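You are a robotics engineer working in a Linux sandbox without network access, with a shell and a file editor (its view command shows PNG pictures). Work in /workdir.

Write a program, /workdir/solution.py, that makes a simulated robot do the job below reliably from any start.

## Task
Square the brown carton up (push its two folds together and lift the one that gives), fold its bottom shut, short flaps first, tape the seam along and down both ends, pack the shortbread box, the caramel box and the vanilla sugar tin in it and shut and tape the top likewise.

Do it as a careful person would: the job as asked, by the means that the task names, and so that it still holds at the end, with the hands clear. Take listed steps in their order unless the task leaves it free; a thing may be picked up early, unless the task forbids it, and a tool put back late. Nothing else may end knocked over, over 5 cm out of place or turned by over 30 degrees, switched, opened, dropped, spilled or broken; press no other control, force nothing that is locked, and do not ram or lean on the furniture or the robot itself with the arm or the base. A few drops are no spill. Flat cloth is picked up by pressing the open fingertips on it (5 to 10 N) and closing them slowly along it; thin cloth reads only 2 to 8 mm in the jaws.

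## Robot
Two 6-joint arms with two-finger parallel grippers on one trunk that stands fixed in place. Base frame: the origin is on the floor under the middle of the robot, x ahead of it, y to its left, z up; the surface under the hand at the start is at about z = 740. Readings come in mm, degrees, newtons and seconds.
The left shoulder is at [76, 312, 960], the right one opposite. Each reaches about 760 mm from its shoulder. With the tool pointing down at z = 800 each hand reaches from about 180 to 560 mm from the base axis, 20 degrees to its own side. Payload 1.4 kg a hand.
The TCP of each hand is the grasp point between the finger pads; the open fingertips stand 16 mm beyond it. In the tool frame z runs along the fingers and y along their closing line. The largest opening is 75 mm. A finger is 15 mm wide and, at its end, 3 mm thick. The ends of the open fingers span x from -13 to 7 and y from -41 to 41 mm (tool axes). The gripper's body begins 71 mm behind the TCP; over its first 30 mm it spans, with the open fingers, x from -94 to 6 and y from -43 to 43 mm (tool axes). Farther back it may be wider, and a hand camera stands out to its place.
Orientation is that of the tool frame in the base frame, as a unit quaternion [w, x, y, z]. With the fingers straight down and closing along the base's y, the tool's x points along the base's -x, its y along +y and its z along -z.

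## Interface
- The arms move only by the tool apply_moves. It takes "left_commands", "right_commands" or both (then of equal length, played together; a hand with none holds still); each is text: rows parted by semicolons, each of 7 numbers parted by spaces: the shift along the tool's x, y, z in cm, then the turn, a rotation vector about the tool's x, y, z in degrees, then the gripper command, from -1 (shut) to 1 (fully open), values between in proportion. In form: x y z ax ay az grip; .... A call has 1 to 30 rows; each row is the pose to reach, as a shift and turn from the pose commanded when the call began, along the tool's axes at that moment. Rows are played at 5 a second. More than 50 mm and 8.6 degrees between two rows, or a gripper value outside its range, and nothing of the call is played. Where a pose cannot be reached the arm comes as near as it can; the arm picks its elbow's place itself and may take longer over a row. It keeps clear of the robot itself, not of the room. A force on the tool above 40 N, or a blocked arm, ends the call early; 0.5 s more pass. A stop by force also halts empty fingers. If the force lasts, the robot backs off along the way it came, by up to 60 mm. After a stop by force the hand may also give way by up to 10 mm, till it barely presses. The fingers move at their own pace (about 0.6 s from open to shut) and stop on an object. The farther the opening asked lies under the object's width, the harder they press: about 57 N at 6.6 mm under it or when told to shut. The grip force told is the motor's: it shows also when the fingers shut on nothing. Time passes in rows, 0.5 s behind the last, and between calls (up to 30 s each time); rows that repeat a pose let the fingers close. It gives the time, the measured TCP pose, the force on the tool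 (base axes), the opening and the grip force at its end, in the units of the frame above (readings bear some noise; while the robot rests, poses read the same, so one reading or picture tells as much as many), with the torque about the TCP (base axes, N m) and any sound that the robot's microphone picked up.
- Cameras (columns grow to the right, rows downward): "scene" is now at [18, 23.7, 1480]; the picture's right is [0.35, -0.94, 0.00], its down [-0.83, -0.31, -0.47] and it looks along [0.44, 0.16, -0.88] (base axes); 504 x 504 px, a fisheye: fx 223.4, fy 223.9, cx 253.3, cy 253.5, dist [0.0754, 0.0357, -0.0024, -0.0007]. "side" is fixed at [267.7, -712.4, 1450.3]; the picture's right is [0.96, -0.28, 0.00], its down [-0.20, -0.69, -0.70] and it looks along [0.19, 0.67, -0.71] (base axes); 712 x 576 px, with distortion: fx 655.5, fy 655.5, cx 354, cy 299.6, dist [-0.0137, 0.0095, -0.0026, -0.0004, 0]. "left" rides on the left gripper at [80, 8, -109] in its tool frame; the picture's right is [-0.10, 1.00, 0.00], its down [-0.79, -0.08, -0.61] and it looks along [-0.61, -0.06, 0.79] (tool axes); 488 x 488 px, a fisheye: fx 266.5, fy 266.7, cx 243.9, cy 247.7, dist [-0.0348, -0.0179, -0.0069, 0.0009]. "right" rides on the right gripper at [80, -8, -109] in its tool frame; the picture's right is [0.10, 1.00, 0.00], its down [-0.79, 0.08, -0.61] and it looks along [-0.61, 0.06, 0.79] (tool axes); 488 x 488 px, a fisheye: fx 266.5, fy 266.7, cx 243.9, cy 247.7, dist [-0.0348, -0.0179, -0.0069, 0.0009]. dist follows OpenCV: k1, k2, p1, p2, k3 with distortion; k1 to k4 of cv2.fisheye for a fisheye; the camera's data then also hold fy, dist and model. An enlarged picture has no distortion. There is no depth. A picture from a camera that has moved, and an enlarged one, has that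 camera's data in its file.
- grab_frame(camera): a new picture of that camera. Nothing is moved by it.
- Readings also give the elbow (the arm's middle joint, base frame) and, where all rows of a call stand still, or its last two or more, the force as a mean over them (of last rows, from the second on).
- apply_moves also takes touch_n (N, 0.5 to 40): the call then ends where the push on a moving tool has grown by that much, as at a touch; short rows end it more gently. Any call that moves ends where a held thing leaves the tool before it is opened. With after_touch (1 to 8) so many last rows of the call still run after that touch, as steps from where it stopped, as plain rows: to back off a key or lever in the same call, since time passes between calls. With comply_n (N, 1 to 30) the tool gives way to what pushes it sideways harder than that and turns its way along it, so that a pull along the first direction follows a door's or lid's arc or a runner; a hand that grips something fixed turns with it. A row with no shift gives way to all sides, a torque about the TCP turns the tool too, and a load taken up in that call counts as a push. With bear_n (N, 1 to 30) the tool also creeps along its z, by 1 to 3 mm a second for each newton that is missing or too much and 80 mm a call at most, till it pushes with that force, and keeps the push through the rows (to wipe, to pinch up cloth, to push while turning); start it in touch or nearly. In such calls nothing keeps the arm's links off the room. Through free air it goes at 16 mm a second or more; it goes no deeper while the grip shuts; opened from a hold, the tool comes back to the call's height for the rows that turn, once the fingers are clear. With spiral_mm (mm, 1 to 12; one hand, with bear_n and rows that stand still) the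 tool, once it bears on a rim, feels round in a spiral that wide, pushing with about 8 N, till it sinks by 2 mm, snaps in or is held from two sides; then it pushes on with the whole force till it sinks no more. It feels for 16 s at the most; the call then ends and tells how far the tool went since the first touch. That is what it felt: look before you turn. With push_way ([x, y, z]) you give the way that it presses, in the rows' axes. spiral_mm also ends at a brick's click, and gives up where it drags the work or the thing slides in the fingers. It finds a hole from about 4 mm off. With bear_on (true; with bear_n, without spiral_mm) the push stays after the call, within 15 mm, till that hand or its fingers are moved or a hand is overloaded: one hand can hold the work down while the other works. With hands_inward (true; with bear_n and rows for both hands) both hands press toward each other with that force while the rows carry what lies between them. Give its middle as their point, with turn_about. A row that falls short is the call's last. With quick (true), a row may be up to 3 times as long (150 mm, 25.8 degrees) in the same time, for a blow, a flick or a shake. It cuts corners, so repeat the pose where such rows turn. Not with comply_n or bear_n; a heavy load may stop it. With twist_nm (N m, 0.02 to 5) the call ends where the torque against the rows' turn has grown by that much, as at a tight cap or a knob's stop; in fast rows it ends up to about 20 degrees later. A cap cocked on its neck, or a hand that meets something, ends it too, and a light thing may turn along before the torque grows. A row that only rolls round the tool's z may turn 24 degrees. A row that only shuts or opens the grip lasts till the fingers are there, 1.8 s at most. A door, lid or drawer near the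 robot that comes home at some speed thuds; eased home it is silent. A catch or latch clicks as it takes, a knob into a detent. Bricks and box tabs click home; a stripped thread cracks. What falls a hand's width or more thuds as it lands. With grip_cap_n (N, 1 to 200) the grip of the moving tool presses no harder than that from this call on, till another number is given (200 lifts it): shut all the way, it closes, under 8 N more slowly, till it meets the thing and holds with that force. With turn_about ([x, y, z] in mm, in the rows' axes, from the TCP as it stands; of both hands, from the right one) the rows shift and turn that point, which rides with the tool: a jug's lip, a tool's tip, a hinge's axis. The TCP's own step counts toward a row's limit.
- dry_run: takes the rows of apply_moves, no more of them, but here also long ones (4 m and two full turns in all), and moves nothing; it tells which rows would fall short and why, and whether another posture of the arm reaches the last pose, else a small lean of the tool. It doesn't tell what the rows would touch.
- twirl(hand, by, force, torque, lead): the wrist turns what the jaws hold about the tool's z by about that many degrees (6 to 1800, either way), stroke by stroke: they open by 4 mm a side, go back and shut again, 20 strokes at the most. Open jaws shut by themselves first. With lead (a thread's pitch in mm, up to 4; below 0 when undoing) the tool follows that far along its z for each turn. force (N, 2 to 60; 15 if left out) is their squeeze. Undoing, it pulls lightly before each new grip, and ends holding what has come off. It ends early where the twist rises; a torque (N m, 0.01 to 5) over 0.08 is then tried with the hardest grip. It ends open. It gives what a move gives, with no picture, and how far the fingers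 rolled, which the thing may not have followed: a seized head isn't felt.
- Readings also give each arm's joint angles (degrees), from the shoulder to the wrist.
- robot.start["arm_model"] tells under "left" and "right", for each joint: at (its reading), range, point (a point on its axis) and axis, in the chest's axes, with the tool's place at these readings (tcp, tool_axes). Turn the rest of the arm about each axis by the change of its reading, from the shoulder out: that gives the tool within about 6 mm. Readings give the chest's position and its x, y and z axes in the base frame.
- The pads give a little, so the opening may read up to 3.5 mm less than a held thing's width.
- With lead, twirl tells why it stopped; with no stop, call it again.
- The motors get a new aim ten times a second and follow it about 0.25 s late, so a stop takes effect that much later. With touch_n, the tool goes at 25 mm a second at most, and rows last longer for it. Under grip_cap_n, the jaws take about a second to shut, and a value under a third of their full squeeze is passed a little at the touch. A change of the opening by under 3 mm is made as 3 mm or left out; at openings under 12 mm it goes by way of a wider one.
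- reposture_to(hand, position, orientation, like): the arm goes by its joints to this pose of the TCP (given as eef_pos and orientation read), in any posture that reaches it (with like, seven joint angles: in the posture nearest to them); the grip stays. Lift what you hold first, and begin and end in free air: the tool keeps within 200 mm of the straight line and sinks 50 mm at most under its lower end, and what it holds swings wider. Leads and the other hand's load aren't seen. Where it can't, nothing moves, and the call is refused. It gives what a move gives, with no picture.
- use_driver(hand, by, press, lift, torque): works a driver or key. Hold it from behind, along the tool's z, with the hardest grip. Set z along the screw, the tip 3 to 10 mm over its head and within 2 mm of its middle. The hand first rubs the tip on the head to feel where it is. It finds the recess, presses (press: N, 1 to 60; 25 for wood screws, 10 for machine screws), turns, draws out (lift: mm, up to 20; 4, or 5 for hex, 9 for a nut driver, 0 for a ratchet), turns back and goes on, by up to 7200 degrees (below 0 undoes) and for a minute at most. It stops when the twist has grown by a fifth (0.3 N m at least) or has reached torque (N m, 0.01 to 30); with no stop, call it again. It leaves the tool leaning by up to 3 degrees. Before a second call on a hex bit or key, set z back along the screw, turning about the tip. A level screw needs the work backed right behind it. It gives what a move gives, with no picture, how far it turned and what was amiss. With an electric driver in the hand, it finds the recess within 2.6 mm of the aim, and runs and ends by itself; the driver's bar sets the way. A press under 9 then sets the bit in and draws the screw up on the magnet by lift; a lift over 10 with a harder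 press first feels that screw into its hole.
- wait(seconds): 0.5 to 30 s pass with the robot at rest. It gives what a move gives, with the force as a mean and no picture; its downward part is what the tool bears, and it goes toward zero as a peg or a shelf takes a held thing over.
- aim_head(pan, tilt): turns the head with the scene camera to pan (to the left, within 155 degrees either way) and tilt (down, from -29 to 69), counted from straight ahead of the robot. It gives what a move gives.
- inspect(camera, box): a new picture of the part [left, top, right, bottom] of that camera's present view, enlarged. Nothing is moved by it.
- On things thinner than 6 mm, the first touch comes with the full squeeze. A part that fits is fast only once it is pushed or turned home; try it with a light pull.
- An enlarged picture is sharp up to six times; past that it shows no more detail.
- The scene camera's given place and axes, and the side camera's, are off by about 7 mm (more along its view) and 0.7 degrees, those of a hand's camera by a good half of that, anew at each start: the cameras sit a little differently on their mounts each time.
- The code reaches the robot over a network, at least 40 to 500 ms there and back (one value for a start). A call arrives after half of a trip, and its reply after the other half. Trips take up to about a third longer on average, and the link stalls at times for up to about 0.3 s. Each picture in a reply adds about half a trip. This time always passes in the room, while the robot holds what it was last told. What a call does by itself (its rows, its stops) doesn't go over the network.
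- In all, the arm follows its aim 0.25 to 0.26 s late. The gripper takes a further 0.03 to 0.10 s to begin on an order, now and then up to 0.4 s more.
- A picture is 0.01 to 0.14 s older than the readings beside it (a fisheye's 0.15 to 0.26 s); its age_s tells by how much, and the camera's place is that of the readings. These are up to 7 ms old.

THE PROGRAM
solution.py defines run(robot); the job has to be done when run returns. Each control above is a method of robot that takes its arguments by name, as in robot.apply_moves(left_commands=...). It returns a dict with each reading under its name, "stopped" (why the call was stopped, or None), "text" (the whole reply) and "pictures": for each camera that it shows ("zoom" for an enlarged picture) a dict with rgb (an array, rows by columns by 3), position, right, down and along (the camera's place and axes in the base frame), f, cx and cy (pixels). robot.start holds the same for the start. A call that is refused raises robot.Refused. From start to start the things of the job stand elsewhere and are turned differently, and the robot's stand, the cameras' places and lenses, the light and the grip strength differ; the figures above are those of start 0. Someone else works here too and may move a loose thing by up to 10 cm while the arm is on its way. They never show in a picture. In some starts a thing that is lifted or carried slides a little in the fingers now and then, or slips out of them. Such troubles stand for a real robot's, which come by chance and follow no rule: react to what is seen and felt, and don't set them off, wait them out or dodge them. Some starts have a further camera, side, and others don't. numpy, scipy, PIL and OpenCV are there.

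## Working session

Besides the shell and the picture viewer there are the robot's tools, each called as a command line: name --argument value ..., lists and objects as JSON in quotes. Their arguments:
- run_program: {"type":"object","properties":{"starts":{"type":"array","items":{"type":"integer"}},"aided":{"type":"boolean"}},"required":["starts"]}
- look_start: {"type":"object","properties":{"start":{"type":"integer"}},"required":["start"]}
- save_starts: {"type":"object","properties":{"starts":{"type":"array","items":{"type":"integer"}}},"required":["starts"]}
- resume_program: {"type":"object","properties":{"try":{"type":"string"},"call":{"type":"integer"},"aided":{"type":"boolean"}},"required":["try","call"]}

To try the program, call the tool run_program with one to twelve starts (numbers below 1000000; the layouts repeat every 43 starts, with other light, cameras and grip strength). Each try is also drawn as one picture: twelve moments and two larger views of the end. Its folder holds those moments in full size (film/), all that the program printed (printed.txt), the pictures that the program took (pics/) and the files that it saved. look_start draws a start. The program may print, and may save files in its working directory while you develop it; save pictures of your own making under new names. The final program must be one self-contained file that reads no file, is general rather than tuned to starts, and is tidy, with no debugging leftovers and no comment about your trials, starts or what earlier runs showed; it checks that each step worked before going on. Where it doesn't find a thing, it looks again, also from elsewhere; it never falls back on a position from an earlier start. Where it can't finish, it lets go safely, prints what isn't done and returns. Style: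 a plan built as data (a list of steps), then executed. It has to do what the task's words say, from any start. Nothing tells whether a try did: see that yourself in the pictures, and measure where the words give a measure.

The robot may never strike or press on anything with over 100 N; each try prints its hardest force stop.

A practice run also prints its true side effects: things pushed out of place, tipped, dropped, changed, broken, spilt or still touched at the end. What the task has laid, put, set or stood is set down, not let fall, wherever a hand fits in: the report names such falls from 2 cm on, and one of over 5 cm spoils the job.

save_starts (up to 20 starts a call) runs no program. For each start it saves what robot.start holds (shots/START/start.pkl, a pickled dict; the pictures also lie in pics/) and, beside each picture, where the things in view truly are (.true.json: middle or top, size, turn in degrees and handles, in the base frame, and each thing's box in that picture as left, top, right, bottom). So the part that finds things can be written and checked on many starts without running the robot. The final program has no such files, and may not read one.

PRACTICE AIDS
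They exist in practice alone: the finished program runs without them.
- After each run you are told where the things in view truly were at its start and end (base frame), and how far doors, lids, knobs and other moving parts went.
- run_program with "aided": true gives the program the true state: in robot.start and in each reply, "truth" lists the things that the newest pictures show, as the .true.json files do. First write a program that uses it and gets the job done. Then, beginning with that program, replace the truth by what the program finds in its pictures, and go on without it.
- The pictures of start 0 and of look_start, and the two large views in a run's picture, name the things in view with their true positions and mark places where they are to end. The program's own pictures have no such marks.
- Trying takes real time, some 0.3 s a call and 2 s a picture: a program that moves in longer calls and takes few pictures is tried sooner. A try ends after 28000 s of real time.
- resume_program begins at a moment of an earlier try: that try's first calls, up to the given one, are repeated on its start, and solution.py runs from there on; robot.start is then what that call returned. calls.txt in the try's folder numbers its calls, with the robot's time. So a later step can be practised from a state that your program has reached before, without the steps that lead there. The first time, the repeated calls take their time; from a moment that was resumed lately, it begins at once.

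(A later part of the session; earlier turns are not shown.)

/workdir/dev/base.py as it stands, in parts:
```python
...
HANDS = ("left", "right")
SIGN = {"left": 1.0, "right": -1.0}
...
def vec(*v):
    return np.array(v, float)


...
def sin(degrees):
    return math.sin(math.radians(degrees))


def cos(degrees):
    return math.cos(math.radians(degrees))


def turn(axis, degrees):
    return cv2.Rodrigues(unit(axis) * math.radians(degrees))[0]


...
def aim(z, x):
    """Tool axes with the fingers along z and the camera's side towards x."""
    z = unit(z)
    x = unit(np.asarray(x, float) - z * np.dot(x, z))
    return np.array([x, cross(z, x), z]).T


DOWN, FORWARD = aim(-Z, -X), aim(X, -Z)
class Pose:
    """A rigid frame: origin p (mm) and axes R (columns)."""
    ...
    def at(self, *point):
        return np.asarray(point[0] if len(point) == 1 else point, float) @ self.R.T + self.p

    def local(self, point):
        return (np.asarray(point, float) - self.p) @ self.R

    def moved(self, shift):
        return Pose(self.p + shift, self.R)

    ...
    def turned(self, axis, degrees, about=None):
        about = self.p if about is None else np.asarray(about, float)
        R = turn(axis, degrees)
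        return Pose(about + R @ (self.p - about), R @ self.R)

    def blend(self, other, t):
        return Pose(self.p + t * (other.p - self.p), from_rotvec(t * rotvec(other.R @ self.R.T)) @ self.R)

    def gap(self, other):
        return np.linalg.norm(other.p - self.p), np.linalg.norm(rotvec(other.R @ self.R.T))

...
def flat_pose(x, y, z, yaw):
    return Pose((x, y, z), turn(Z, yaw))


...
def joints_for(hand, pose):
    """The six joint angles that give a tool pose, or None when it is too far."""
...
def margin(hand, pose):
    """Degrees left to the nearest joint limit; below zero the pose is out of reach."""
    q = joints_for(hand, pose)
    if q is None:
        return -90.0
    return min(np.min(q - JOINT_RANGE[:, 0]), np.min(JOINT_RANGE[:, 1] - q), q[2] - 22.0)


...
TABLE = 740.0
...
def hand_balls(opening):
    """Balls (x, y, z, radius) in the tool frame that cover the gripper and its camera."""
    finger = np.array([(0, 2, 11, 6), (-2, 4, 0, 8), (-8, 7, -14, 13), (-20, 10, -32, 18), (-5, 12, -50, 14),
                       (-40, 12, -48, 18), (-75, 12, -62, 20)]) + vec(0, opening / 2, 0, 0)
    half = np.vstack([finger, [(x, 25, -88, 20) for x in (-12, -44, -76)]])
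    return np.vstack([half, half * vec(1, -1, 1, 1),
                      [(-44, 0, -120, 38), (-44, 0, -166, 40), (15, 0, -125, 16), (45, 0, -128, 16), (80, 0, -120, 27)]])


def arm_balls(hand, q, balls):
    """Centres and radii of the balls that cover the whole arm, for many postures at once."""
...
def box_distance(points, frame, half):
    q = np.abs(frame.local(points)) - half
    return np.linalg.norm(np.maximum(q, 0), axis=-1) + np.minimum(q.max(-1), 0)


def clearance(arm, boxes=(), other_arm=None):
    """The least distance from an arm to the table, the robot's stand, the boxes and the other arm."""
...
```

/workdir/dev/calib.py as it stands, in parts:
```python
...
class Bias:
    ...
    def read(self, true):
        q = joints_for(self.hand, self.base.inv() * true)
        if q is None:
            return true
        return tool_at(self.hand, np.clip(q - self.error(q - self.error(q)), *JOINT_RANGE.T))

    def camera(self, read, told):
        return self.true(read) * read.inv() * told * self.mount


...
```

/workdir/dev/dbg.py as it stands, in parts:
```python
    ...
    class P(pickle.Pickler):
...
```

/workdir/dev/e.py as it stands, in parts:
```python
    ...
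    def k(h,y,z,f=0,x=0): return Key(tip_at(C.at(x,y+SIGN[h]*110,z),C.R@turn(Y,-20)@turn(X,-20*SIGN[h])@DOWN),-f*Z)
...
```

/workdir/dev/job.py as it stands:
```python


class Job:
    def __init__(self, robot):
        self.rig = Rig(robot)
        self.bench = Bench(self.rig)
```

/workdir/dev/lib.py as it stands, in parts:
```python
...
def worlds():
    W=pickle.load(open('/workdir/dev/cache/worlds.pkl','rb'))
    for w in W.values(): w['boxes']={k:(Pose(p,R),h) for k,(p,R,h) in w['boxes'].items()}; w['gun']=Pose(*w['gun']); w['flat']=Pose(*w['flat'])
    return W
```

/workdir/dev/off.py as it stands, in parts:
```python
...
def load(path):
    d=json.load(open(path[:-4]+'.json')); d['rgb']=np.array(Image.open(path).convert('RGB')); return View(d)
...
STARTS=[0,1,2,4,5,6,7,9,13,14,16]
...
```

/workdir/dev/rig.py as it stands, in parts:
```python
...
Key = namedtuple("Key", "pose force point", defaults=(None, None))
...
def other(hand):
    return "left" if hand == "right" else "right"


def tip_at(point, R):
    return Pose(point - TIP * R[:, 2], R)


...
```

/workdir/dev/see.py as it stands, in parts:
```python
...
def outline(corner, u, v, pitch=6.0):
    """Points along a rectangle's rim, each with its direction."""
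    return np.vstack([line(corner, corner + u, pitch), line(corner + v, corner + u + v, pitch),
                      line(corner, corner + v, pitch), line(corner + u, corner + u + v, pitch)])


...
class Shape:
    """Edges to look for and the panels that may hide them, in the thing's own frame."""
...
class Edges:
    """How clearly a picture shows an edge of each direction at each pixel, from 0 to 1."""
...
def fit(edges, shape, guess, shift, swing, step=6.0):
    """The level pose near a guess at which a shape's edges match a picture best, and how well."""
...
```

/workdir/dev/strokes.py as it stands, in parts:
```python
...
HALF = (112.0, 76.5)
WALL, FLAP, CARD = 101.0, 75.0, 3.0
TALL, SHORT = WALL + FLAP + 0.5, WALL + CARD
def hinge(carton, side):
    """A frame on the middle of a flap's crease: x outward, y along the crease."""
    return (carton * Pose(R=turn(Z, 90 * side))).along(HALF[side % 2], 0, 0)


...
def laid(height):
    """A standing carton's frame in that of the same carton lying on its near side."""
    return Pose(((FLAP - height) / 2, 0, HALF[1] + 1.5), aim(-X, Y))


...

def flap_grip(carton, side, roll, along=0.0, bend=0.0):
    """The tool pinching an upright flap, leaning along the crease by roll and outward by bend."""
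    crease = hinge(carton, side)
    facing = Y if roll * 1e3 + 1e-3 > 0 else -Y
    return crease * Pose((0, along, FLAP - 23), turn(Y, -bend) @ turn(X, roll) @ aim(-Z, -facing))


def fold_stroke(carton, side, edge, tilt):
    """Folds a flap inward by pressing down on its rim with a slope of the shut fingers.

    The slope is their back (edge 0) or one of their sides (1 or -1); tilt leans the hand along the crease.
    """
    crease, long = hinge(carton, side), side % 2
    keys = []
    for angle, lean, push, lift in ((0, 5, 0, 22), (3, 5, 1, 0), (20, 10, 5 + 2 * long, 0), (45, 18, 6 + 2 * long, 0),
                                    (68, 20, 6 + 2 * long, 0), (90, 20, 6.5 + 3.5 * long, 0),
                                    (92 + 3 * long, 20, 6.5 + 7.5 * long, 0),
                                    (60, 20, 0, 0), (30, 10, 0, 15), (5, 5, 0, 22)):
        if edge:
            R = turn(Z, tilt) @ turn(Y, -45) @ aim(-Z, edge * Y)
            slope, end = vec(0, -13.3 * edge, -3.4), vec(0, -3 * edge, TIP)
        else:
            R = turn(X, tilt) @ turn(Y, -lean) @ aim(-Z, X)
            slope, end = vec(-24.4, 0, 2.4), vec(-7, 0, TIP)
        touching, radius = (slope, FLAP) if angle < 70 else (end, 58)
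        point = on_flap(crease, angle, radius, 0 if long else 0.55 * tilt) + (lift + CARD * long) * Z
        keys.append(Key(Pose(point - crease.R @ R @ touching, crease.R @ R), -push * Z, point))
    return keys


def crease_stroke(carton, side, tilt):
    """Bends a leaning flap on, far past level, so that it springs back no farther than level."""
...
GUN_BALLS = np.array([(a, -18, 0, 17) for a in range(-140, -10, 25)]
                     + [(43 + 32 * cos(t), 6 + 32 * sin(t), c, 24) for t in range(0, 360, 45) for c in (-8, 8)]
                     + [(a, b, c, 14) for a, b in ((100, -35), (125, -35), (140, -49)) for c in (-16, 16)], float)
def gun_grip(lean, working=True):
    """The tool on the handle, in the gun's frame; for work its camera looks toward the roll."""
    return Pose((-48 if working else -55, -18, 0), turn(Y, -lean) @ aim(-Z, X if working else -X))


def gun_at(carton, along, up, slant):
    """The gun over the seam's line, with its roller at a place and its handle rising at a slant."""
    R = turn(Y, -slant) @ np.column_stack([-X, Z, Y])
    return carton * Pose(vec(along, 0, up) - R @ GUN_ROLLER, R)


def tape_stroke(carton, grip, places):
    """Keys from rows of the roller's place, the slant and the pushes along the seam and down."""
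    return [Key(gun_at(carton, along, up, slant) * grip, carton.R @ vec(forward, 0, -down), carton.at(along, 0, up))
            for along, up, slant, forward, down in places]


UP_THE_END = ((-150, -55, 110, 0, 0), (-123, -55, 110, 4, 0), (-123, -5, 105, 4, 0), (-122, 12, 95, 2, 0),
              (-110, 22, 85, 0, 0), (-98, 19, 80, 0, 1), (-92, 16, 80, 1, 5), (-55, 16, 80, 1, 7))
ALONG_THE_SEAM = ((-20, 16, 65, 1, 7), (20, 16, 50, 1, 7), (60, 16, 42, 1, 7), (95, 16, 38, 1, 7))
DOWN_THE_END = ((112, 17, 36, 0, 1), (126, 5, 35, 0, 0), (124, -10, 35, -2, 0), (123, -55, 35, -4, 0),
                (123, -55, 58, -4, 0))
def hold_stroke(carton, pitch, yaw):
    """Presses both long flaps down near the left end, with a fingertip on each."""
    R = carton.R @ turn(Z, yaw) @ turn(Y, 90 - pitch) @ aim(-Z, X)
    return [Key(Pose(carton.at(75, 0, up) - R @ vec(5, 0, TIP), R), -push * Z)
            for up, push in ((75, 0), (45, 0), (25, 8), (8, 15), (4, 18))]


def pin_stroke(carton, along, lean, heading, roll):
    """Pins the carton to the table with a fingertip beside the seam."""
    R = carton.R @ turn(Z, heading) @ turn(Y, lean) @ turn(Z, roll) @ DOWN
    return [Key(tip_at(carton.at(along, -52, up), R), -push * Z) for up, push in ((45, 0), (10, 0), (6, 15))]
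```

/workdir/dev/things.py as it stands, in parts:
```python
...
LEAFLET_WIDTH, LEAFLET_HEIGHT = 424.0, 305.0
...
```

run_program --starts '[2]' --aided true

```text
start 2: the program ran to its end; ended at 188 s after 87 calls; force stops 0; side effects: none; picture: runs/055_start2/film.png
truly, at the start (base frame, mm): brown carton middle [352.0, -149.0, 742.0], turned -92.0 degrees; shortbread box middle [535.0, 68.0, 769.0], turned 85.0 degrees; brown carton inside top [307.0, -147.0, 818.0], turned -92.0 degrees; caramel box middle [430.0, 73.0, 766.0], turned 90.0 degrees; vanilla sugar tin middle [325.0, 89.0, 768.0], turned 94.0 degrees; brown carton left bottom flap middle [268.0, -110.0, 748.0], turned to 0.0 degrees (shut 90.0, open 0.0); brown carton front bottom flap middle [263.0, -145.0, 742.0], turned to 0.0 degrees (shut 90.0, open 0.0); brown carton left wall middle [353.0, -114.0, 748.0], turned to 2.0 degrees (shut 90.0, open 0.0); brown carton back bottom flap middle [257.0, -295.0, 751.0], turned to 0.0 degrees (shut 90.0, open 0.0); brown carton back wall middle [345.0, -299.0, 751.0], turned to 178.0 degrees (shut 90.0, open 0.0); brown carton left top flap middle [438.0, -117.0, 748.0], turned to 0.0 degrees (shut 90.0, open 0.0); brown carton front top flap middle [441.0, -153.0, 742.0], turned to 0.0 degrees (shut 90.0, open 0.0); brown carton back top flap middle [434.0, -302.0, 751.0], turned to 0.0 degrees (shut 90.0, open 0.0); sweets board middle [430.0, 73.0, 744.0], turned 90.0 degrees; red tape gun middle [343.0, -512.0, 778.0], turned 4.0 degrees
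truly, at the end (base frame, mm): brown carton middle [365.0, -139.0, 742.0], turned -92.0 degrees; shortbread box middle [535.0, 68.0, 769.0], turned 85.0 degrees; brown carton inside top [320.0, -137.0, 818.0], turned -92.0 degrees; caramel box middle [465.0, 98.0, 766.0], turned 89.0 degrees; vanilla sugar tin middle [325.0, 89.0, 768.0], turned 94.0 degrees; brown carton left wall middle [366.0, -103.0, 748.0], turned to 2.0 degrees (shut 90.0, open 0.0); brown carton back wall middle [359.0, -288.0, 751.0], turned to 178.0 degrees (shut 90.0, open 0.0); brown carton left top flap middle [451.0, -107.0, 748.0], turned to 0.0 degrees (shut 90.0, open 0.0); brown carton back top flap middle [448.0, -292.0, 751.0], turned to 0.0 degrees (shut 90.0, open 0.0); brown carton left bottom flap middle [281.0, -100.0, 748.0], turned to 0.0 degrees (shut 90.0, open 0.0); brown carton front top flap middle [453.0, -142.0, 742.0], turned to 0.0 degrees (shut 90.0, open 0.0); brown carton back bottom flap middle [270.0, -285.0, 751.0], turned to 0.0 degrees (shut 90.0, open 0.0); brown carton front bottom flap middle [276.0, -135.0, 742.0], turned to 0.1 degrees (shut 90.0, open 0.0); red tape gun middle [343.0, -512.0, 778.0], turned 4.0 degrees; sweets board middle [430.0, 73.0, 744.0], turned 90.0 degrees; tape board middle [355.0, -514.0, 744.0], turned -91.0 degrees
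truly, parts that move: brown carton left bottom flap turns from 90 (shut) to 0 (open) degrees: 0 at the start, 0 to 0 on the way, 0 at the end; brown carton front bottom flap turns from 90 (shut) to 0 (open) degrees: 0 at the start, 0 to 0.1 on the way, 0.1 at the end; brown carton left wall turns from 90 (shut) to 0 (open) degrees: 2 at the start, 2 to 2 on the way, 2 at the end; brown carton back bottom flap turns from 90 (shut) to 0 (open) degrees: 0 at the start, 0 to 0 on the way, 0 at the end; brown carton back wall turns from 90 (shut) to 0 (open) degrees: 178 at the start, 178 to 178 on the way, 178 at the end; brown carton left top flap turns from 90 (shut) to 0 (open) degrees: 0 at the start, 0 to 0 on the way, 0 at the end; brown carton front top flap turns from 90 (shut) to 0 (open) degrees: 0 at the start, 0 to 0 on the way, 0 at the end; brown carton back top flap turns from 90 (shut) to 0 (open) degrees: 0 at the start, 0 to 0 on the way, 0 at the end
224.0 {'leaflet': '(705 -216 -4)', 'shortbread box': '(534 67 85)', 'caramel box': '(430 73 -91)', 'vanilla sugar tin': '(324 88 94)', 'gun': '(336 -507 5)', 'goods board': '(430 73 -90)', 'gun board': '(351 -509 -1)'}
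ck seen 80
 <flat> c(2 76 2) y-92 t0 lw=2 
on      L(-7 119 3) F(1 0 4) R(-7 -112 6) F(-2 -0 3) <> c(2 76 2) y-92 t0 lw=2 
drag    L(-8 123 3) F(0 -1 2) R(-3 -108 6) F(-2 -2 7) <> c(-1 79 2) y-91 t0 lw=2 
drag    L(6 129 2) F(-4 2 6) R(6 -102 5) F(-3 -2 8) <> c(11 85 2) y-92 t0 lw=2 
up      L(28 127 55) F(-2 2 0) R(28 -96 56) F(-0 -1 -1) <> c(15 86 2) y-92 t0 lw=2
```

```bash
cd /workdir/dev; ls ../runs/055_start2/pics | tr '\n' ' '; cat > t.py <<'E'
from lib import *
v=load(sorted(glob.glob('/workdir/runs/055_start2/pics/*scene.png'))[-1]); E=Edges(v)
def sheet_(lean): return Shape([(vec(0, -LEAFLET_WIDTH / 2, 0), LEAFLET_WIDTH * Y, turn(Y, lean) @ Z * LEAFLET_HEIGHT)])
for lean in range(24,42,3): print(lean,fit(E,sheet_(lean),flat_pose(650,-150,742,0),200,25,12),fit(E,sheet_(lean),flat_pose(600,-210,742,0),20,5,5)[0])
E
python3 t.py
```

```text
000_left.json 000_left.png 000_right.json 000_right.png 000_scene.json 000_scene.png 000_side.json 000_side.png 005_scene.json 005_scene.png 006_zoom.json 006_zoom.png 007_zoom.json 007_zoom.png 008_zoom.json 008_zoom.png 012_left.json 012_left.png 016_left.json 016_left.png 020_left.json 020_left.png 024_left.json 024_left.png 028_left.json 028_left.png 032_left.json 032_left.png 036_left.json 036_left.png 040_left.json 040_left.png 044_left.json 044_left.png 048_left.json 048_left.png 055_right.json 055_right.png 059_right.json 059_right.png 063_right.json 063_right.png 067_right.json 067_right.png 071_right.json 071_right.png 075_right.json 075_right.png 078_right.json 078_right.png 082_right.json 082_right.png 086_right.json 086_right.png 090_right.json 090_right.png 097_scene.json 097_scene.png 098_zoom.json 098_zoom.png 099_zoom.json 099_zoom.png 100_zoom.json 100_zoom.png 101_zoom.json 101_zoom.png 102_zoom.json 102_zoom.png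 103_zoom.json 103_zoom.png 104_zoom.json 104_zoom.png 24 (np.float64(0.7808433532714844), [615.2 -208.2 742.0 | x 1.00 -0.02 0.00 | z 0.00 0.00 1.00]) 0.7809136708577474
27 (np.float64(0.8188025156656901), [612.8 -207.6 742.0 | x 1.00 -0.03 0.00 | z 0.00 0.00 1.00]) 0.820337422688802
30 (np.float64(0.8391157786051432), [611.0 -208.2 742.0 | x 1.00 -0.04 0.00 | z 0.00 0.00 1.00]) 0.8390650431315104
33 (np.float64(0.8441281000773112), [610.4 -208.8 742.0 | x 1.00 -0.04 0.00 | z 0.00 0.00 1.00]) 0.8442214965820313
36 (np.float64(0.8411892573038737), [611.0 -210.0 742.0 | x 1.00 -0.05 0.00 | z 0.00 0.00 1.00]) 0.8409335454305013
39 (np.float64(0.8084514617919922), [612.2 -211.2 742.0 | x 1.00 -0.06 0.00 | z 0.00 0.00 1.00]) 0.8084146499633789
```

```bash
cd /workdir/dev; python3 - <<'E'
s=open('base.py').read()
s=s.replace('''    return np.vstack([half, half * vec(1, -1, 1, 1),
''','''    return np.vstack([np.hstack([half, half * vec(1, -1, 1, 1)]).reshape(-1, 4),
''').replace('''that cover the gripper and its camera."""''','''that cover the gripper and its camera, from the tips on."""''')
open('base.py','w').write(s)
s=open('strokes.py').read()
a=s.index('def flap_grip'); b=s.index('def fold_stroke')
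s=s[:a]+'''def finger(flat, along, y, z, lean, tilt):
    """Shut fingers beside a lying carton, leaning their tips to its left and forward."""
    return tip_at(flat.at(along, y, z), flat.R @ turn(Y, -tilt) @ turn(X, lean) @ DOWN)


def drag_strokes(flat, goal, tilt):
    """Slides the flat carton under a fingertip of each hand."""
    way = (goal.p - flat.p) / max(np.linalg.norm(goal.p - flat.p), 1)
    return {hand: [Key(finger(frame, -20, 110 * s - 75, z, -20 * s, tilt), push * (0.4 * pull * way - Z))
                   for frame, z, push, pull in ((flat, 60, 0, 0), (flat, 15, 0, 0), (flat, 7, 4, 0), (goal, 7, 4, 1),
                                                (goal, 7, 2, 0), (goal, 60, 0, 0))] for hand, s in SIGN.items()}


def squeeze_strokes(flat, along, tilt):
    """Pushes the flat carton's folds together and follows the right one up."""
    left = [Key(finger(flat, along, 121, z, -30, tilt), -push * Z) for z, push in ((70, 0), (15, 0), (0, 1.5))]
    right = [Key(finger(flat, along, -273, z, 0, tilt), -push * Z) for z, push in ((70, 0), (15, 0), (0, 1.0))]
    for push, angle, lean in ((5, 0, 0), (15, 4, 0), (26, 8, 0), (20, 15, 0), (8, 28, 0), (4, 45, 0), (3, 60, -3),
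                              (3, 75, -6), (2, 85, -9), (2, 95, -10)):
        y, z = -112 - 152 * cos(angle), (152 - angle / 4) * sin(angle)
        left.append(Key(finger(flat, along, 109 + angle / 15, 0, -30, tilt), -push * flat.R[:, 1] - 1.5 * Z))
        right.append(Key(finger(flat, along, y, z, lean, tilt), push * flat.R[:, 1]))
    for y, z in ((-170, 135), (-205, 132), (-250, 150)):
        left.append(Key(finger(flat, along, 118, 4, -30, tilt)))
        right.append(Key(finger(flat, along, y, z, 0, tilt)))
    return {"left": left, "right": right}


def overturn_strokes(tube, skew, shift, along, tilt):
    """Raises the leaning walls by their crest and tips them over so far that they spring back to square.

    The left hand keeps the carton from sliding until the crest can be pressed down.
    """
    def crest(angle, slid, out=0.0, push=0.0, pin=0.0):
        point = tube.at(along, -112 - slid - 150 * cos(angle), 4 + 150 * sin(angle))
        R = tube.R @ turn(Y, -tilt) @ turn(X, np.interp(angle, (50, 95), (0, -42))) @ DOWN
        force = tube.R @ (push * vec(0, sin(angle), cos(angle)) + pin * vec(0, cos(angle), -sin(angle)))
        return Key(Pose(point - R @ vec(0, 7 + out, -14), R), force, point)

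    def foot(y, z, push=0.0):
        return Key(finger(tube, along, y, z, -35, tilt), -push * tube.R[:, 1])

    left = [foot(135, 50), foot(122, 8), foot(116, 4)]
    right = [Key(crest(skew, 0, 25).pose.moved(50 * Z)), crest(skew, 0, 25), crest(skew, 0, 5)]
    for angle, share, push, pin in ((50, 0.1, 1.5, 0), (70, 0.5, 2.5, 0), (88, 1, 3, 1), (98, 1, 3, 5)):
        if angle > skew + 5 or pin > 1:
            left.append(foot(111 - share * shift, 4, push / sin(angle) + 0.5))
            right.append(crest(angle, share * shift, 0, push, pin))
    over = [crest(angle, shift, out, push, pin) for angle, out, push, pin in (
        (110, 0, 2.5, 5), (124, 0, 2.5, 4), (124, 0, 2.5, 4), (115, 0, 1, 0), (100, 0, 0, 0), (88, 0, 0, 0), (85, 40, 0, 0))]
    return {"left": left, "right": right}, foot(160 - shift, 70), over


def flap_grip(carton, side, roll, bend=0.0):
    """The tool pinching an upright flap, leaning along the crease by roll and outward by bend."""
    R = turn(Y, bend) @ turn(X, roll) @ aim(-Z, -np.sign(roll) * Y)
    return hinge(carton, side) * Pose((0, 0, FLAP - 23), R)


def tipped(carton, height, angle, side=1):
    """A standing carton tipped about the lower edge of its near (1) or far (-1) side."""
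    return carton.turned(carton.R[:, 0], -side * angle, carton.at(0, side * (HALF[1] + 1.5), -height))


def raising(lying, goal, height, start):
    """The carton's poses from lying, but tipped up by an angle, to standing at the goal."""
    risen = tipped(lying * laid(height), height, -90)
    return [tipped(risen.blend(goal, share), height, 90 - angle).moved(lift * Z) for angle, share, lift in (
        (start, 0, 0), (45 + start / 4, 0.35, 5), (70, 0.7, 14), (90, 1, 14), (90, 1, -3))]


'''+s[b:]
open('strokes.py','w').write(s)
E
cat > plan.py <<'E'


# ---------------------------------------------------------------- choosing how and where

AMPLE, ENOUGH = 18.0, 5.0


def poses_of(keys):
    return [key if isinstance(key, Pose) else key.pose for key in keys]


class Planner:
    """Picks, among the ways to do a thing, one that the arms reach with room to spare."""

    def __init__(self, bench):
        self.bench = bench

    def ease(self, hand, keys, opening=0.0, carried=(), beside=(), ignore=()):
        """The least of the joints' margins (degrees) and of the room around the arm (in 1.5 mm).

        Beside are poses of the other hand to keep clear of.
        """
        poses = poses_of(keys)
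        least = min(margin(hand, pose) for pose in poses)
        if least < 0:
            return least
        arm = arm_balls(hand, [joints_for(hand, pose) for pose in poses], np.vstack([hand_balls(opening)[6:], *carried]))
        boxes = [box for name, box in self.bench.boxes.items() if name not in ("carton", *ignore)]
        room = clearance(arm, boxes).min()
        for pose in poses_of(beside):
            room = min(room, clearance(arm, (), arm_balls(other(hand), joints_for(other(hand), pose), hand_balls(25))).min())
        return min(least, room / 1.5 + 3, AMPLE)

    def both(self, strokes):
        return min(self.ease(hand, keys) for hand, keys in strokes.items())

    @staticmethod
    def best(options, judge):
        """The ease of the first option that is ample, or else of the easiest, and that option."""
        best = -math.inf, None
        for option in options:
            best = max(best, (judge(*option), option), key=lambda pair: pair[0])
            if best[0] >= AMPLE:
                break
        return best

    def footing(self, frame, half, ignore=()):
        """How far a rectangle on the table stays from the table's edge and from the things on it."""
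        rim = frame.at(outline(-vec(*half, 0), 2 * half[0] * X, 2 * half[1] * Y, 15)[:, :3]) * (1, 1, 0) + (TABLE + 5) * Z
        return min(rim[:, 0].min() - self.bench.edge + 10,
                   *(box_distance(rim, *box).min() for name, box in self.bench.boxes.items()
                     if name not in ("carton", *ignore)))

    def folding(self, carton, side):
        """The hand, the edge of its fingers and the tilt with which to fold a flap."""
        if side % 2:
            options = [(hand, edge, tilt) for edge, tilts in ((0, (20, -20, 35, -35)), (1, (0, 20, -20)), (-1, (0, 20, -20)))
                       for tilt in tilts for hand in HANDS]
        else:
            options = [(hand, 0, tilt * (side - 1)) for tilt in (15, 25, 35, -20) for hand in HANDS[::1 - side]]
        return self.best(options, lambda hand, *how: self.ease(hand, fold_stroke(carton, side, *how)[:7:2]))

    def creasing(self, carton, side):
        return self.best([(tilt * (side - 1),) for tilt in (10, 18, 25, 0)],
                         lambda tilt: self.ease(HANDS[side // 2], crease_stroke(carton, side, tilt)[::2]))

    def short_flaps(self, carton):
        least = AMPLE
        for judge, side in product((self.creasing, self.folding), (0, 2)):
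            least = min(least, judge(carton, side)[0]) if least > 0 else least
        return least

    def taping(self, carton, lean):
        """The ease of the whole run with the gun, and how the left hand holds and pins meanwhile."""
        grip = gun_grip(lean)
        balls = [np.column_stack([grip.local(GUN_BALLS[:, :3]), GUN_BALLS[:, 3]])]
        begin, end = (tape_stroke(carton, grip, places) for places in (UP_THE_END[::7], DOWN_THE_END[::2]))
        least = self.ease("right", tape_stroke(carton, grip, UP_THE_END + ALONG_THE_SEAM + DOWN_THE_END), 22, balls)
        if least < 0:
            return least, None, None

        def helping(stroke, gun):
            ease = self.ease("left", stroke)
            return ease if ease < 0 else min(ease, self.ease("right", gun, 22, balls, stroke[-1:]))

        held, hold = self.best(product((60, 70, 50), (0, -20, 20)),
                               lambda *how: helping(hold_stroke(carton, *how)[::2], begin))
        pinned, pin = self.best(product((0, -40), (60, 50), (315, 290, 340), (180, 220, 140)),
                                lambda *how: helping(pin_stroke(carton, *how)[::2], end))
        return min(least, held, pinned), hold, pin

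    def sealing(self, carton):
        least = self.best([(15,), (25,), (5,)], lambda lean: self.taping(carton, lean)[0])[0]
        for side in (1, 3):
            least = min(least, self.folding(carton, side)[0]) if least > 0 else least
        return least

    def places(self, height, near, headings):
        """Free places for the standing carton, the nearest to a pose first."""
        places = [flat_pose(x, y, TABLE + height, heading) for x in range(290, 540, 25) for y in range(-300, 100, 25)
                  for heading in headings]
        places = [place for place in places if self.footing(place, vec(*HALF) + 2) > 22]
        return sorted(places, key=lambda place: np.dot(near.gap(place), (1, 3)))
E
echo "calib.py see.py things.py strokes.py bench.py plan.py job.py" > parts.txt
cat >> lib.py <<'E'
def planner(w):
    class B: pass
    b=B(); b.boxes=dict(w['boxes']); b.boxes['gun']=(w['gun'],vec(155,62,29)); b.edge=w['edge']; return Planner(b)
E
cat > t.py <<'E'
from lib import *
from multiprocessing import Pool
def one(s):
    w=worlds()[s]; p=planner(w); o=''
    for H in (TALL,SHORT):
      for f,near,hs in ((p.short_flaps,flat_pose(350,0,740+H,90),(75,90,105,120)),(p.sealing,flat_pose(440,-150,740+H,130),(110,120,130,140,150))):
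        t=time.time(); P=p.places(H,near,hs); R=[(f(c),c) for c in P[:150]]; R.sort(key=lambda r:-r[0])
        o+='\n  %d n%d ok%d t%.0f '%(H,len(P),sum(r[0]>8 for r in R),time.time()-t)+' '.join('%.0f:(%.0f,%.0f,%.0f)'%(e,*c.p[:2],c.yaw) for e,c in R[:4])
    return str(s)+o
if __name__=='__main__':
    for o in Pool(2).imap(one,STARTS): print(o)
E
OMP_NUM_THREADS=1 python3 t.py
```

```text
0
  176 n272 ok35 t1 18:(365,0,90) 18:(365,-25,90) 18:(390,0,90) 18:(390,-25,90)
  176 n269 ok16 t10 18:(440,-150,130) 18:(465,-100,140) 18:(465,-75,140) 16:(440,-125,140)
  104 n272 ok52 t1 18:(365,0,90) 18:(365,-25,90) 18:(390,0,90) 18:(390,-25,90)
  104 n269 ok27 t10 18:(465,-150,130) 18:(465,-175,130) 18:(465,-125,130) 17:(465,-50,130)
1
  176 n249 ok58 t2 18:(365,0,90) 18:(365,-25,90) 18:(365,25,90) 18:(390,0,90)
  176 n253 ok21 t10 18:(440,-150,130) 18:(465,-100,140) 18:(490,-100,140) 18:(465,-75,140)
  104 n249 ok95 t1 18:(365,0,90) 18:(365,-25,90) 18:(365,25,90) 18:(390,0,90)
  104 n253 ok34 t12 18:(490,-125,140) 18:(490,-100,140) 18:(490,-75,140) 18:(515,-75,140)
2
  176 n129 ok0 t1 8:(465,-225,90) 6:(490,-200,90) 6:(440,-225,90) 5:(465,-200,90)
  176 n110 ok10 t6 12:(390,-225,140) 11:(365,-250,140) 11:(415,-225,140) 10:(415,-175,130)
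  104 n129 ok1 t1 9:(490,-225,90) 8:(465,-225,90) 6:(465,-250,90) 6:(490,-200,90)
  104 n110 ok0 t4 8:(415,-175,120) 8:(415,-200,120) 8:(440,-175,120) 8:(390,-175,110)
4
  176 n133 ok3 t1 11:(440,-100,75) 9:(465,-125,105) 8:(440,-125,105) 8:(465,-225,90)
  176 n141 ok5 t4 18:(465,-100,140) 18:(490,-100,140) 16:(465,-125,140) 11:(465,-75,150)
  104 n133 ok5 t1 18:(440,-100,75) 10:(465,-125,105) 10:(440,-125,75) 9:(490,-225,90)
  104 n141 ok17 t5 18:(465,-150,130) 18:(465,-175,130) 18:(490,-125,140) 18:(490,-100,140)
5
  176 n167 ok26 t1 18:(415,0,90) 18:(415,-25,90) 18:(440,0,90) 18:(440,-25,90)
  176 n166 ok17 t8 18:(465,-100,140) 18:(490,-100,140) 18:(465,-75,140) 18:(490,-75,140)
  104 n167 ok47 t1 18:(415,0,90) 18:(415,-25,90) 18:(415,-50,90) 18:(440,0,90)
  104 n166 ok32 t10 18:(465,-150,130) 18:(490,-125,140) 18:(490,-100,140) 18:(490,-75,140)
6
  176 n170 ok6 t1 11:(515,-100,105) 10:(490,-100,105) 10:(490,-125,105) 9:(465,-125,105)
  176 n137 ok4 t5 18:(440,-150,130) 16:(465,-125,140) 13:(440,-125,130) 10:(465,-100,150)
  104 n170 ok10 t1 18:(415,-125,75) 13:(390,-100,90) 11:(515,-100,105) 10:(465,-125,105)
  104 n137 ok13 t6 18:(465,-150,130) 18:(465,-175,130) 18:(465,-125,130) 14:(465,-150,140)
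7
  176 n256 ok54 t2 18:(365,0,90) 18:(365,-25,90) 18:(365,25,90) 18:(390,0,90)
  176 n296 ok17 t11 18:(440,-150,130) 18:(465,-100,140) 18:(490,-100,140) 18:(465,-75,140)
  104 n256 ok94 t1 18:(365,0,90) 18:(365,-25,90) 18:(365,25,90) 18:(390,0,90)
  104 n296 ok31 t11 18:(465,-150,130) 18:(490,-125,140) 18:(490,-100,140) 18:(465,-125,130)
9
  176 n106 ok6 t1 18:(340,-100,75) 18:(365,-100,75) 18:(315,-100,75) 14:(340,-125,75)
  176 n67 ok2 t2 9:(340,-250,140) 9:(365,-275,130) 8:(365,-250,130) 6:(365,-275,120)
  104 n106 ok13 t1 18:(340,-100,75) 18:(365,-100,75) 18:(315,-100,75) 18:(340,-125,75)
  104 n67 ok0 t2 1:(340,-200,110) 1:(365,-250,110) 1:(365,-275,110) 1:(340,-275,110)
13
  176 n104 ok2 t1 10:(490,-125,105) 9:(515,-125,105) 8:(465,-225,90) 6:(490,-200,90)
  176 n95 ok0 t3 6:(465,-150,150) 5:(465,-200,140) 3:(465,-225,140) 2:(465,-175,150)
  104 n104 ok3 t1 10:(515,-125,105) 10:(490,-125,105) 9:(490,-225,90) 8:(465,-225,90)
  104 n95 ok7 t4 18:(465,-150,130) 18:(465,-175,130) 15:(490,-150,140) 14:(465,-150,140)
14
  176 n203 ok56 t2 18:(340,0,90) 18:(365,0,90) 18:(340,-25,90) 18:(365,-25,90)
  176 n195 ok18 t9 18:(465,-100,140) 18:(465,-75,140) 18:(465,-50,140) 16:(440,-125,140)
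  104 n203 ok98 t1 18:(340,0,90) 18:(365,0,90) 18:(340,-25,90) 18:(365,-25,90)
  104 n195 ok15 t9 18:(465,-150,130) 18:(465,-125,130) 17:(465,-50,130) 17:(465,-75,130)
16
  176 n152 ok10 t1 18:(415,-25,90) 18:(440,-75,75) 12:(415,-50,90) 11:(440,-100,75)
  176 n161 ok14 t6 18:(465,-100,140) 18:(490,-100,140) 18:(465,-75,140) 18:(490,-75,140)
  104 n152 ok15 t1 18:(415,-25,90) 18:(415,-50,90) 18:(415,-75,90) 18:(440,-75,75)
  104 n161 ok29 t7 18:(465,-150,130) 18:(465,-175,130) 18:(490,-125,140) 18:(490,-100,140)
```

```bash
cd /workdir/dev; cat > t.py <<'E'
from lib import *
from multiprocessing import Pool
class B: boxes={}; edge=0
p=Planner(B)
def one(a):
    H,h,y=a; o='%5d '%y
    for f in (lambda c:p.folding(c,0)[0],lambda c:p.folding(c,2)[0],lambda c:p.creasing(c,0)[0],lambda c:p.creasing(c,2)[0]):
        o+=''.join('%3s'%('%.0f'%e if e>0 else '.') for x in range(310,520,40) for e in [f(flat_pose(x,y,740+H,h))])+' |'
    return o
if __name__=='__main__':
  for h in (60,90,120):
    print(h); print('\n'.join(Pool(2).map(one,[(TALL,h,y) for y in range(0,-301,-50)])))
E
OMP_NUM_THREADS=1 python3 t.py
```

```text
60
    0  18 18 18 18 18 18 |  .  3  7 11 14 17 | 18 17 15 13  4  . | 18 18 18 18 18 18 |
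  -50  18 18 18 18 18 18 |  1  1  4  7 11  . | 18 18 18 18  .  . | 18 18 18 18 18 18 |
 -100  18 18 18 18 18  . |  8 10 10  9  6  . | 18 18 18 18  .  . | 18 18 18 18 18 18 |
 -150  18 18 18  .  .  . | 15 17 18 18 16 12 | 18 18 18  .  .  . | 18 18 18 18 18 18 |
 -200   .  .  .  .  .  . | 18 18 18 18 18 18 | 18 18 11  .  .  . | 18 18 18 18 18 18 |
 -250   .  .  .  .  .  . | 18 18 18 18 18 18 | 18  8  .  .  .  . | 18 18 18 18 18 18 |
 -300   .  .  .  .  .  . | 18 18 18 18 18 18 |  .  .  .  .  .  . | 10 18 18 18 18 18 |
90
    0  18 18 18 18 18 17 | 18 18 18 18 18 17 | 18 18 18 18 18 18 | 18 18 18 18 18 18 |
  -50  12 13 13 11  .  . | 18 18 18 18 18 18 | 18 18 18 18 18 18 | 18 18 18 18 18 18 |
 -100   .  .  .  .  .  . | 18 18 18 18 18 18 | 18 18 18 18 18 18 | 18 18 18 18 18 18 |
 -150   .  .  .  .  .  2 | 18 18 18 18 18 18 | 18 18 18 18 18 18 | 18 18 18 18 18 18 |
 -200   .  .  .  2  5  7 | 18 18 18 18 18 18 | 18 18 18 18 18  . |  5  9 11 13 15 16 |
 -250   .  2  6  9 11 13 | 18 18 18 18 18 18 | 18 18 18 18  .  . |  .  .  0  3  6  8 |
 -300   9 12 14 16 17 18 |  9 12 14 16 17 18 | 18 16  .  .  .  . |  .  .  .  .  .  . |
120
    0   .  3  7 11 14 17 | 18 18 18 18 18 18 | 18 18 18 18 18 18 | 18 17 15 13  4  . |
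  -50   1  6 11 15 18 18 | 18 18 18 18 18 18 | 18 18 18 18 18 18 | 10  8  6  4  1  . |
 -100   5 11 15 18 18 18 | 18 18 18 16 15 14 | 18 18 18 18 18 18 |  .  .  .  .  .  . |
 -150  11 16 18 18 18 18 | 13 11 10  9  9  8 | 18 18 18 18 18 18 |  .  .  .  .  .  . |
 -200  18 18 18 18 18 18 |  2  2  2  2  3  3 | 18 18 18 18 18  . |  .  .  .  .  .  . |
 -250  18 18 18 18 18 18 |  .  .  .  .  .  . | 18 18 17  .  .  . |  .  .  .  .  .  . |
 -300  18 18 18 18 18 18 |  .  .  .  .  .  . |  .  .  .  .  .  . |  .  .  .  .  .  . |
```

```bash
cd /workdir/dev; cat > t.py <<'E'
from lib import *
from multiprocessing import Pool
class B: boxes={}; edge=0
p=Planner(B)
def gun(c): return max(p.ease('right',tape_stroke(c,gun_grip(l),UP_THE_END+ALONG_THE_SEAM+DOWN_THE_END),22) for l in (5,15,25,35))
def one(a):
    H,h,y=a; o='%5d '%y
    for f in (lambda c:p.folding(c,1)[0],lambda c:p.folding(c,3)[0],gun,lambda c:max(p.taping(c,l)[0] for l in (5,15,25,35))):
        o+=''.join('%3s'%('%.0f'%e if e>0 else '.') for x in range(310,520,40) for e in [f(flat_pose(x,y,740+H,h))])+' |'
    return o
if __name__=='__main__':
 for H in (TALL,SHORT):
  for h in (100,120,135,150):
    print(H,h); print('\n'.join(Pool(2).map(one,[(H,h,y) for y in range(-50,-301,-50)])))
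E
OMP_NUM_THREADS=1 python3 t.py
```

```text
176.5 100
  -50  18 18 18 12  .  . | 18 18 18 18 18 18 |  . 12 17 18 18 16 |  .  .  .  .  .  . |
 -100  18 18 18  .  .  . | 18 18 18 18 18 18 |  2 13 18 18 18 18 |  .  .  .  .  .  . |
 -150  18 18  3  .  .  . | 18 18 18 18 18 18 |  4 14 18 18 18 18 |  .  .  .  .  .  . |
 -200  18  .  .  .  .  . | 18 18 18 18 18 18 |  6 16 18 18 18 18 |  .  .  .  .  .  . |
 -250   .  .  .  .  .  . | 18 18 18 18 18 18 | 10 17 18 18 18 18 |  .  .  .  .  .  . |
 -300   .  .  .  .  .  . | 18 18 18 18 18 18 | 12 18 18 18 18 18 |  .  .  .  .  .  . |
176.5 120
  -50  18 18 18 18 18  4 | 18 18 18 18 18 18 |  .  .  0 17 18 18 |  .  .  .  2  .  . |
 -100  18 18 18 18 18  . | 18 18 18 18 18 18 |  .  .  5 18 18 18 |  .  .  1  4  .  . |
 -150  18 18 18 18  .  . | 18 18 18 18 18 18 |  .  .  8 18 18 18 |  .  .  6  1  .  . |
 -200  18 18 12  .  .  . | 18 18 18 18 18 18 |  .  . 10 18 18 18 |  .  .  6  .  .  . |
 -250   2  3  1  .  .  . | 18 18 18 18 18 18 |  .  . 17 18 18 18 |  .  .  5  2  .  . |
 -300   8 10  8  5  .  . | 18 18 18 18 18 18 |  6  9 16 18 18 18 |  6  .  .  .  .  . |
176.5 135
  -50  18 18 18 18 18 18 | 18 18 18 18 18 18 |  .  .  .  4 18 18 |  .  .  .  4  8  6 |
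 -100  18 14 18 18 18  9 | 18 18 18 18 18 18 |  .  .  .  8 18 18 |  .  .  .  8 17  6 |
 -150   8 12 15 18  .  . | 18 18 18 18 18 18 |  .  .  . 13 18 18 |  .  .  . 13 18  8 |
 -200   6 10  5  3  .  . | 18 18 18 18 18 18 |  .  . 11 15 18 17 |  .  . 11 15 17  . |
 -250  11 14 13 12  8  2 | 18 18 18 18 18 18 |  .  5 13 12  6  7 |  .  5 13  3  .  . |
 -300  18 18 18 18 17 12 | 18 18 18 18 18 18 |  2  1  .  .  .  . |  2  .  .  .  .  . |
176.5 150
  -50  18 18 18 10 13 16 | 18 18 18 18 18 18 |  .  .  .  1 18  . |  .  .  .  1 18  . |
 -100  18 18  3  7 10  . | 18 18 18 18 18 18 |  .  .  . 13 15  . |  .  .  . 13 15  . |
 -150  18 11 11 10  7  1 | 18 18 18 18 18 18 |  .  .  5  4  6  . |  .  .  5  4  6  . |
 -200  16 18 18 18 17 14 | 18 18 18 18 18 18 |  4  4  .  .  .  . |  .  4  .  .  .  . |
 -250  18 18 18 18 18 18 | 18 18 18 18 18 18 |  .  .  .  .  .  . |  .  .  .  .  .  . |
 -300  18 18 18 18 18 18 | 18 18 18 18 18 18 |  .  .  .  .  .  . |  .  .  .  .  .  . |
104.0 100
  -50  18 18 18 18  3  . | 18 18 18 18 18 18 |  .  2 11 18 18 18 |  .  .  .  .  .  . |
 -100  18 18 18 18  .  . | 18 18 18 18 18 18 |  .  2 13 18 18 18 |  .  .  .  .  .  . |
 -150  18 18 18  .  .  . | 18 18 18 18 18 18 |  .  2 17 18 18 18 |  .  .  .  .  .  . |
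 -200  18 18  6  .  .  . | 18 18 18 18 18 18 |  1  2 18 18 18 18 |  .  2  .  .  .  . |
 -250  16 11  6  .  .  . | 15 18 18 18 18 18 |  1 11 18 18 18 18 |  .  .  .  .  .  . |
 -300  15 14 10  3  .  . | 18 18 18 18 18 18 |  7 11 18 18 18 18 |  .  .  .  .  .  . |
104.0 120
  -50  18 18 18 18 18 18 | 18 18 18 18 18 18 |  .  .  2 17 18 18 |  .  .  .  8  8  0 |
 -100  18 18 18 18 18  5 | 18 18 18 18 18 18 |  .  .  4 18 18 18 |  .  .  1 10  8  0 |
 -150  18 18 18 18 17  . | 18 18 18 18 18 18 |  .  .  7 17 18 18 |  .  .  2  8  6  . |
 -200  18 18 18 17  .  . | 18 18 18 18 18 18 |  .  . 11 11 18 18 |  .  . 11  8  .  . |
 -250  18 18 15 11  5  . | 18 18 18 18 18 18 |  .  . 11 11 18 18 |  .  .  8  6  .  . |
 -300  18 18 18 18 14  5 | 18 18 18 18 18 18 |  .  . 11 10 15 18 |  .  .  8  .  .  . |
104.0 135
  -50  18 18 18 18 18 18 | 18 18 18 18 18 18 |  .  .  .  4 18 18 |  .  .  .  4 18  9 |
 -100  18 18 18 18 18 18 | 18 18 18 18 18 18 |  .  .  .  5 18 18 |  .  .  .  5 18 15 |
 -150  18 14 15 18 18  5 | 18 18 18 18 18 18 |  .  .  .  4 18 18 |  .  .  .  4 18 16 |
 -200  18 18 18 17 13  6 | 18 18 18 18 18 18 |  .  .  .  1 15  7 |  .  .  .  1 15  7 |
 -250  18 18 18 18 18 17 | 18 18 18 18 18 18 |  .  .  .  .  4  . |  .  .  .  .  4  . |
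 -300  18 18 18 18 18 18 | 18 18 18 18 18 18 |  1  1  .  .  .  . |  .  1  .  .  .  . |
104.0 150
  -50  18 18 18 18 13 16 | 18 18 18 18 18 18 |  .  .  .  1 13  6 |  .  .  .  1 13  6 |
 -100  18 18 18 14 10 13 | 18 18 18 18 18 18 |  .  .  .  .  .  . |  .  .  .  .  .  . |
 -150  18 18 18 18 18 17 | 18 18 18 18 18 18 |  .  .  .  .  .  . |  .  .  .  .  .  . |
 -200  18 18 18 18 18 18 | 18 18 18 18 18 18 |  .  .  .  .  .  . |  .  .  .  .  .  . |
 -250  18 18 18 18 18 18 | 18 18 18 18 18 18 |  .  .  .  .  .  . |  .  .  .  .  .  . |
 -300  18 18 18 18 18 18 | 18 18 18 18 18 18 |  .  .  .  .  .  . |  .  .  .  .  .  . |
```

```bash
cd /workdir/dev; cat > t.py <<'E'
from lib import *
from multiprocessing import Pool
rng=np.random.default_rng(0)
def grip_(lean,ag): return Pose((ag,-18,0),turn(Y,-lean)@aim(-Z,X))
def gunease(p,c,lean,ag,ge,gs):
    G=grip_(lean,ag); balls=np.c_[G.local(GUN_BALLS[:,:3]),GUN_BALLS[:,3]]
    pl=[(-140,-55,gs),(-122,12,95),(-55,16,80),(20,16,55),(100,16,max(ge,35)),(126,5,ge),(123,-55,ge),(123,-55,58)]
    P=[gun_at(c,*k)*G for k in pl]; e=p.ease('right',P,22,[balls])
    if e<0: return e,None
    return e,arm_balls('right',[joints_for('right',k) for k in P],np.vstack([hand_balls(22),balls]))
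def sep(A,B): return (np.linalg.norm(A[0][:,None,:,None]-B[0][None,:,None],axis=-1)-A[1][:,None]-B[1][None]).min((1,2,3))
def helper(p,c,mk,lo,hi,B,n=200):
    mu=None; best=(-99,None)
    for it in range(4):
        Xs=rng.uniform(lo,hi,(n*2,len(lo))) if mu is None else np.clip(mu[rng.integers(0,len(mu),n//2)]+rng.normal(size=(n//2,len(lo)))*(vec(*hi)-lo)*.1/it,lo,hi)
        Ps=[mk(c,*x) for x in Xs]; m=np.array([margin('left',P) for P in Ps]); k=m>3
        if not k.any(): return best
        Xs,m=Xs[k],m[k]; A=arm_balls('left',[joints_for('left',P) for P,o in zip(Ps,k) if o],hand_balls(20)[6:])
        d=np.minimum(np.minimum(sep(A,B),clearance(A,p.bench.boxes.values())),clearance(A,[(c.moved(-60*Z),vec(112,78,60))])+20)
        e=np.minimum(m,d/1.5+3); o=np.argsort(-e)[:5]; mu=Xs[o]; best=max(best,(e[o[0]],Xs[o[0]]),key=lambda a:a[0])
    return best
def mkpin(c,s,t,lean,az,ro): return tip_at(c.at(s,np.sign(t)*(45+20*abs(t)),6),c.R@turn(Z,az)@turn(Y,lean)@turn(Z,ro)@DOWN)
def mkhold(c,s,pitch,yaw): return tip_at(c.at(s,0,6),c.R@turn(Z,yaw)@turn(Y,90-pitch)@aim(-Z,X))
def one(a):
    H,x,y,h=a; c=flat_pose(x,y,740+H,h)
    class B: boxes={}; edge=0
    p=Planner(B); R=[]
    for lean,ag,ge in product((-10,5,20,35),(-48,-80),(22,35)):
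        e,A=gunease(p,c,lean,ag,ge,108)
        if e<5: continue
        pi=helper(p,c,mkpin,(-100,-1,10,-90,0),(100,1,75,90,360),(A[0][5:],A[1]),80); R.append((min(e,pi[0]),e,pi,(lean,ag,ge),A))
    if not R: return '%s -'%(a,)
    r=max(R,key=lambda r:r[0]); A=r[4]; ho=helper(p,c,mkhold,(40,45,-40),(95,85,40),(A[0][:3],A[1]),60)
    return '%s gun %.0f %s pin %.0f %s hold %.0f %s'%(a,r[1],r[3],r[2][0],r[2][1].round() if r[2][1] is not None else '',ho[0],ho[1].round() if ho[1] is not None else '')
if __name__=='__main__':
    for o in Pool(2).imap(one,[(H,x,y,h) for H in (TALL,SHORT) for x,y in ((350,-120),(350,-220),(420,-170),(470,-200)) for h in (70,90,110,130)]): print(o)
E
OMP_NUM_THREADS=1 python3 t.py
```

```text
(176.5, 350, -120, 70) -
(176.5, 350, -120, 90) gun 7 (5, -48, 22) pin 1 [ 56.   1.  22.  64. 166.] hold 20 [73. 57. 33.]
(176.5, 350, -120, 110) -
(176.5, 350, -120, 130) -
(176.5, 350, -220, 70) -
(176.5, 350, -220, 90) gun 8 (-10, -48, 22) pin -0 [ 27.   0.  34.  34. 194.] hold 20 [48. 49. -9.]
(176.5, 350, -220, 110) gun 7 (20, -48, 35) pin 11 [ 24.  -1.  37. -17. 321.] hold 20 [ 92.  52. -25.]
(176.5, 350, -220, 130) -
(176.5, 420, -170, 70) gun 8 (5, -48, 35) pin 5 [-32.   1.  72.  42.  80.] hold 20 [89. 57. 30.]
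(176.5, 420, -170, 90) gun 13 (-10, -48, 35) pin -3 [ 40.   1.  27.  16. 154.] hold 20 [75. 60. 22.]
(176.5, 420, -170, 110) gun 18 (5, -48, 22) pin 20 [ 76.  -1.  75. -24. 218.] hold 20 [81. 48. 32.]
(176.5, 420, -170, 130) gun 12 (-10, -80, 35) pin 20 [-100.   -1.   75.  -38.  174.] hold 20 [ 66.  52. -40.]
(176.5, 470, -200, 70) gun 7 (-10, -48, 35) pin 6 [-96.   0.  73.  59.  68.] hold 20 [89. 48. 38.]
(176.5, 470, -200, 90) gun 18 (5, -80, 35) pin 6 [-74.   1.  67.  78.  33.] hold 20 [71. 50. 40.]
(176.5, 470, -200, 110) gun 18 (5, -48, 22) pin 11 [100.  -1.  63. -16. 208.] hold 20 [90. 57. 11.]
(176.5, 470, -200, 130) gun 18 (5, -48, 35) pin 20 [100.  -1.  75. -42. 221.] hold 20 [ 92.  58. -25.]
(104.0, 350, -120, 70) -
(104.0, 350, -120, 90) gun 6 (5, -80, 35) pin -2 [ 64.   0.  30.   7. 167.] hold 20 [65. 68. 35.]
(104.0, 350, -120, 110) -
(104.0, 350, -120, 130) -
(104.0, 350, -220, 70) -
(104.0, 350, -220, 90) gun 9 (20, -80, 35) pin 1 [-90.  -0.  75.  84. 237.] hold 20 [86. 70. 14.]
(104.0, 350, -220, 110) gun 11 (35, -48, 35) pin 9 [ 81.  -1.  59. -48. 324.] hold 20 [ 82.  67. -35.]
(104.0, 350, -220, 130) -
(104.0, 420, -170, 70) -
(104.0, 420, -170, 90) gun 15 (5, -48, 22) pin 2 [ 59.   0.  12.  -1. 102.] hold 20 [95. 72. 34.]
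(104.0, 420, -170, 110) gun 18 (5, -48, 35) pin 19 [ 75.  -1.  61. -28. 218.] hold 20 [ 76.  52. -14.]
(104.0, 420, -170, 130) -
(104.0, 470, -200, 70) gun 7 (5, -48, 35) pin 5 [25.  1. 71. 90. 48.] hold 20 [93. 45. 20.]
(104.0, 470, -200, 90) gun 16 (20, -48, 35) pin 18 [-20.   0.  74.  87.  64.] hold 20 [63. 48. 20.]
(104.0, 470, -200, 110) gun 18 (5, -80, 35) pin 11 [ 91.  -1.  56. -26. 195.] hold 20 [75. 51. 19.]
(104.0, 470, -200, 130) gun 18 (20, -48, 35) pin 20 [ 27.  -1.  51. -32. 206.] hold 20 [ 95.  66. -24.]
```

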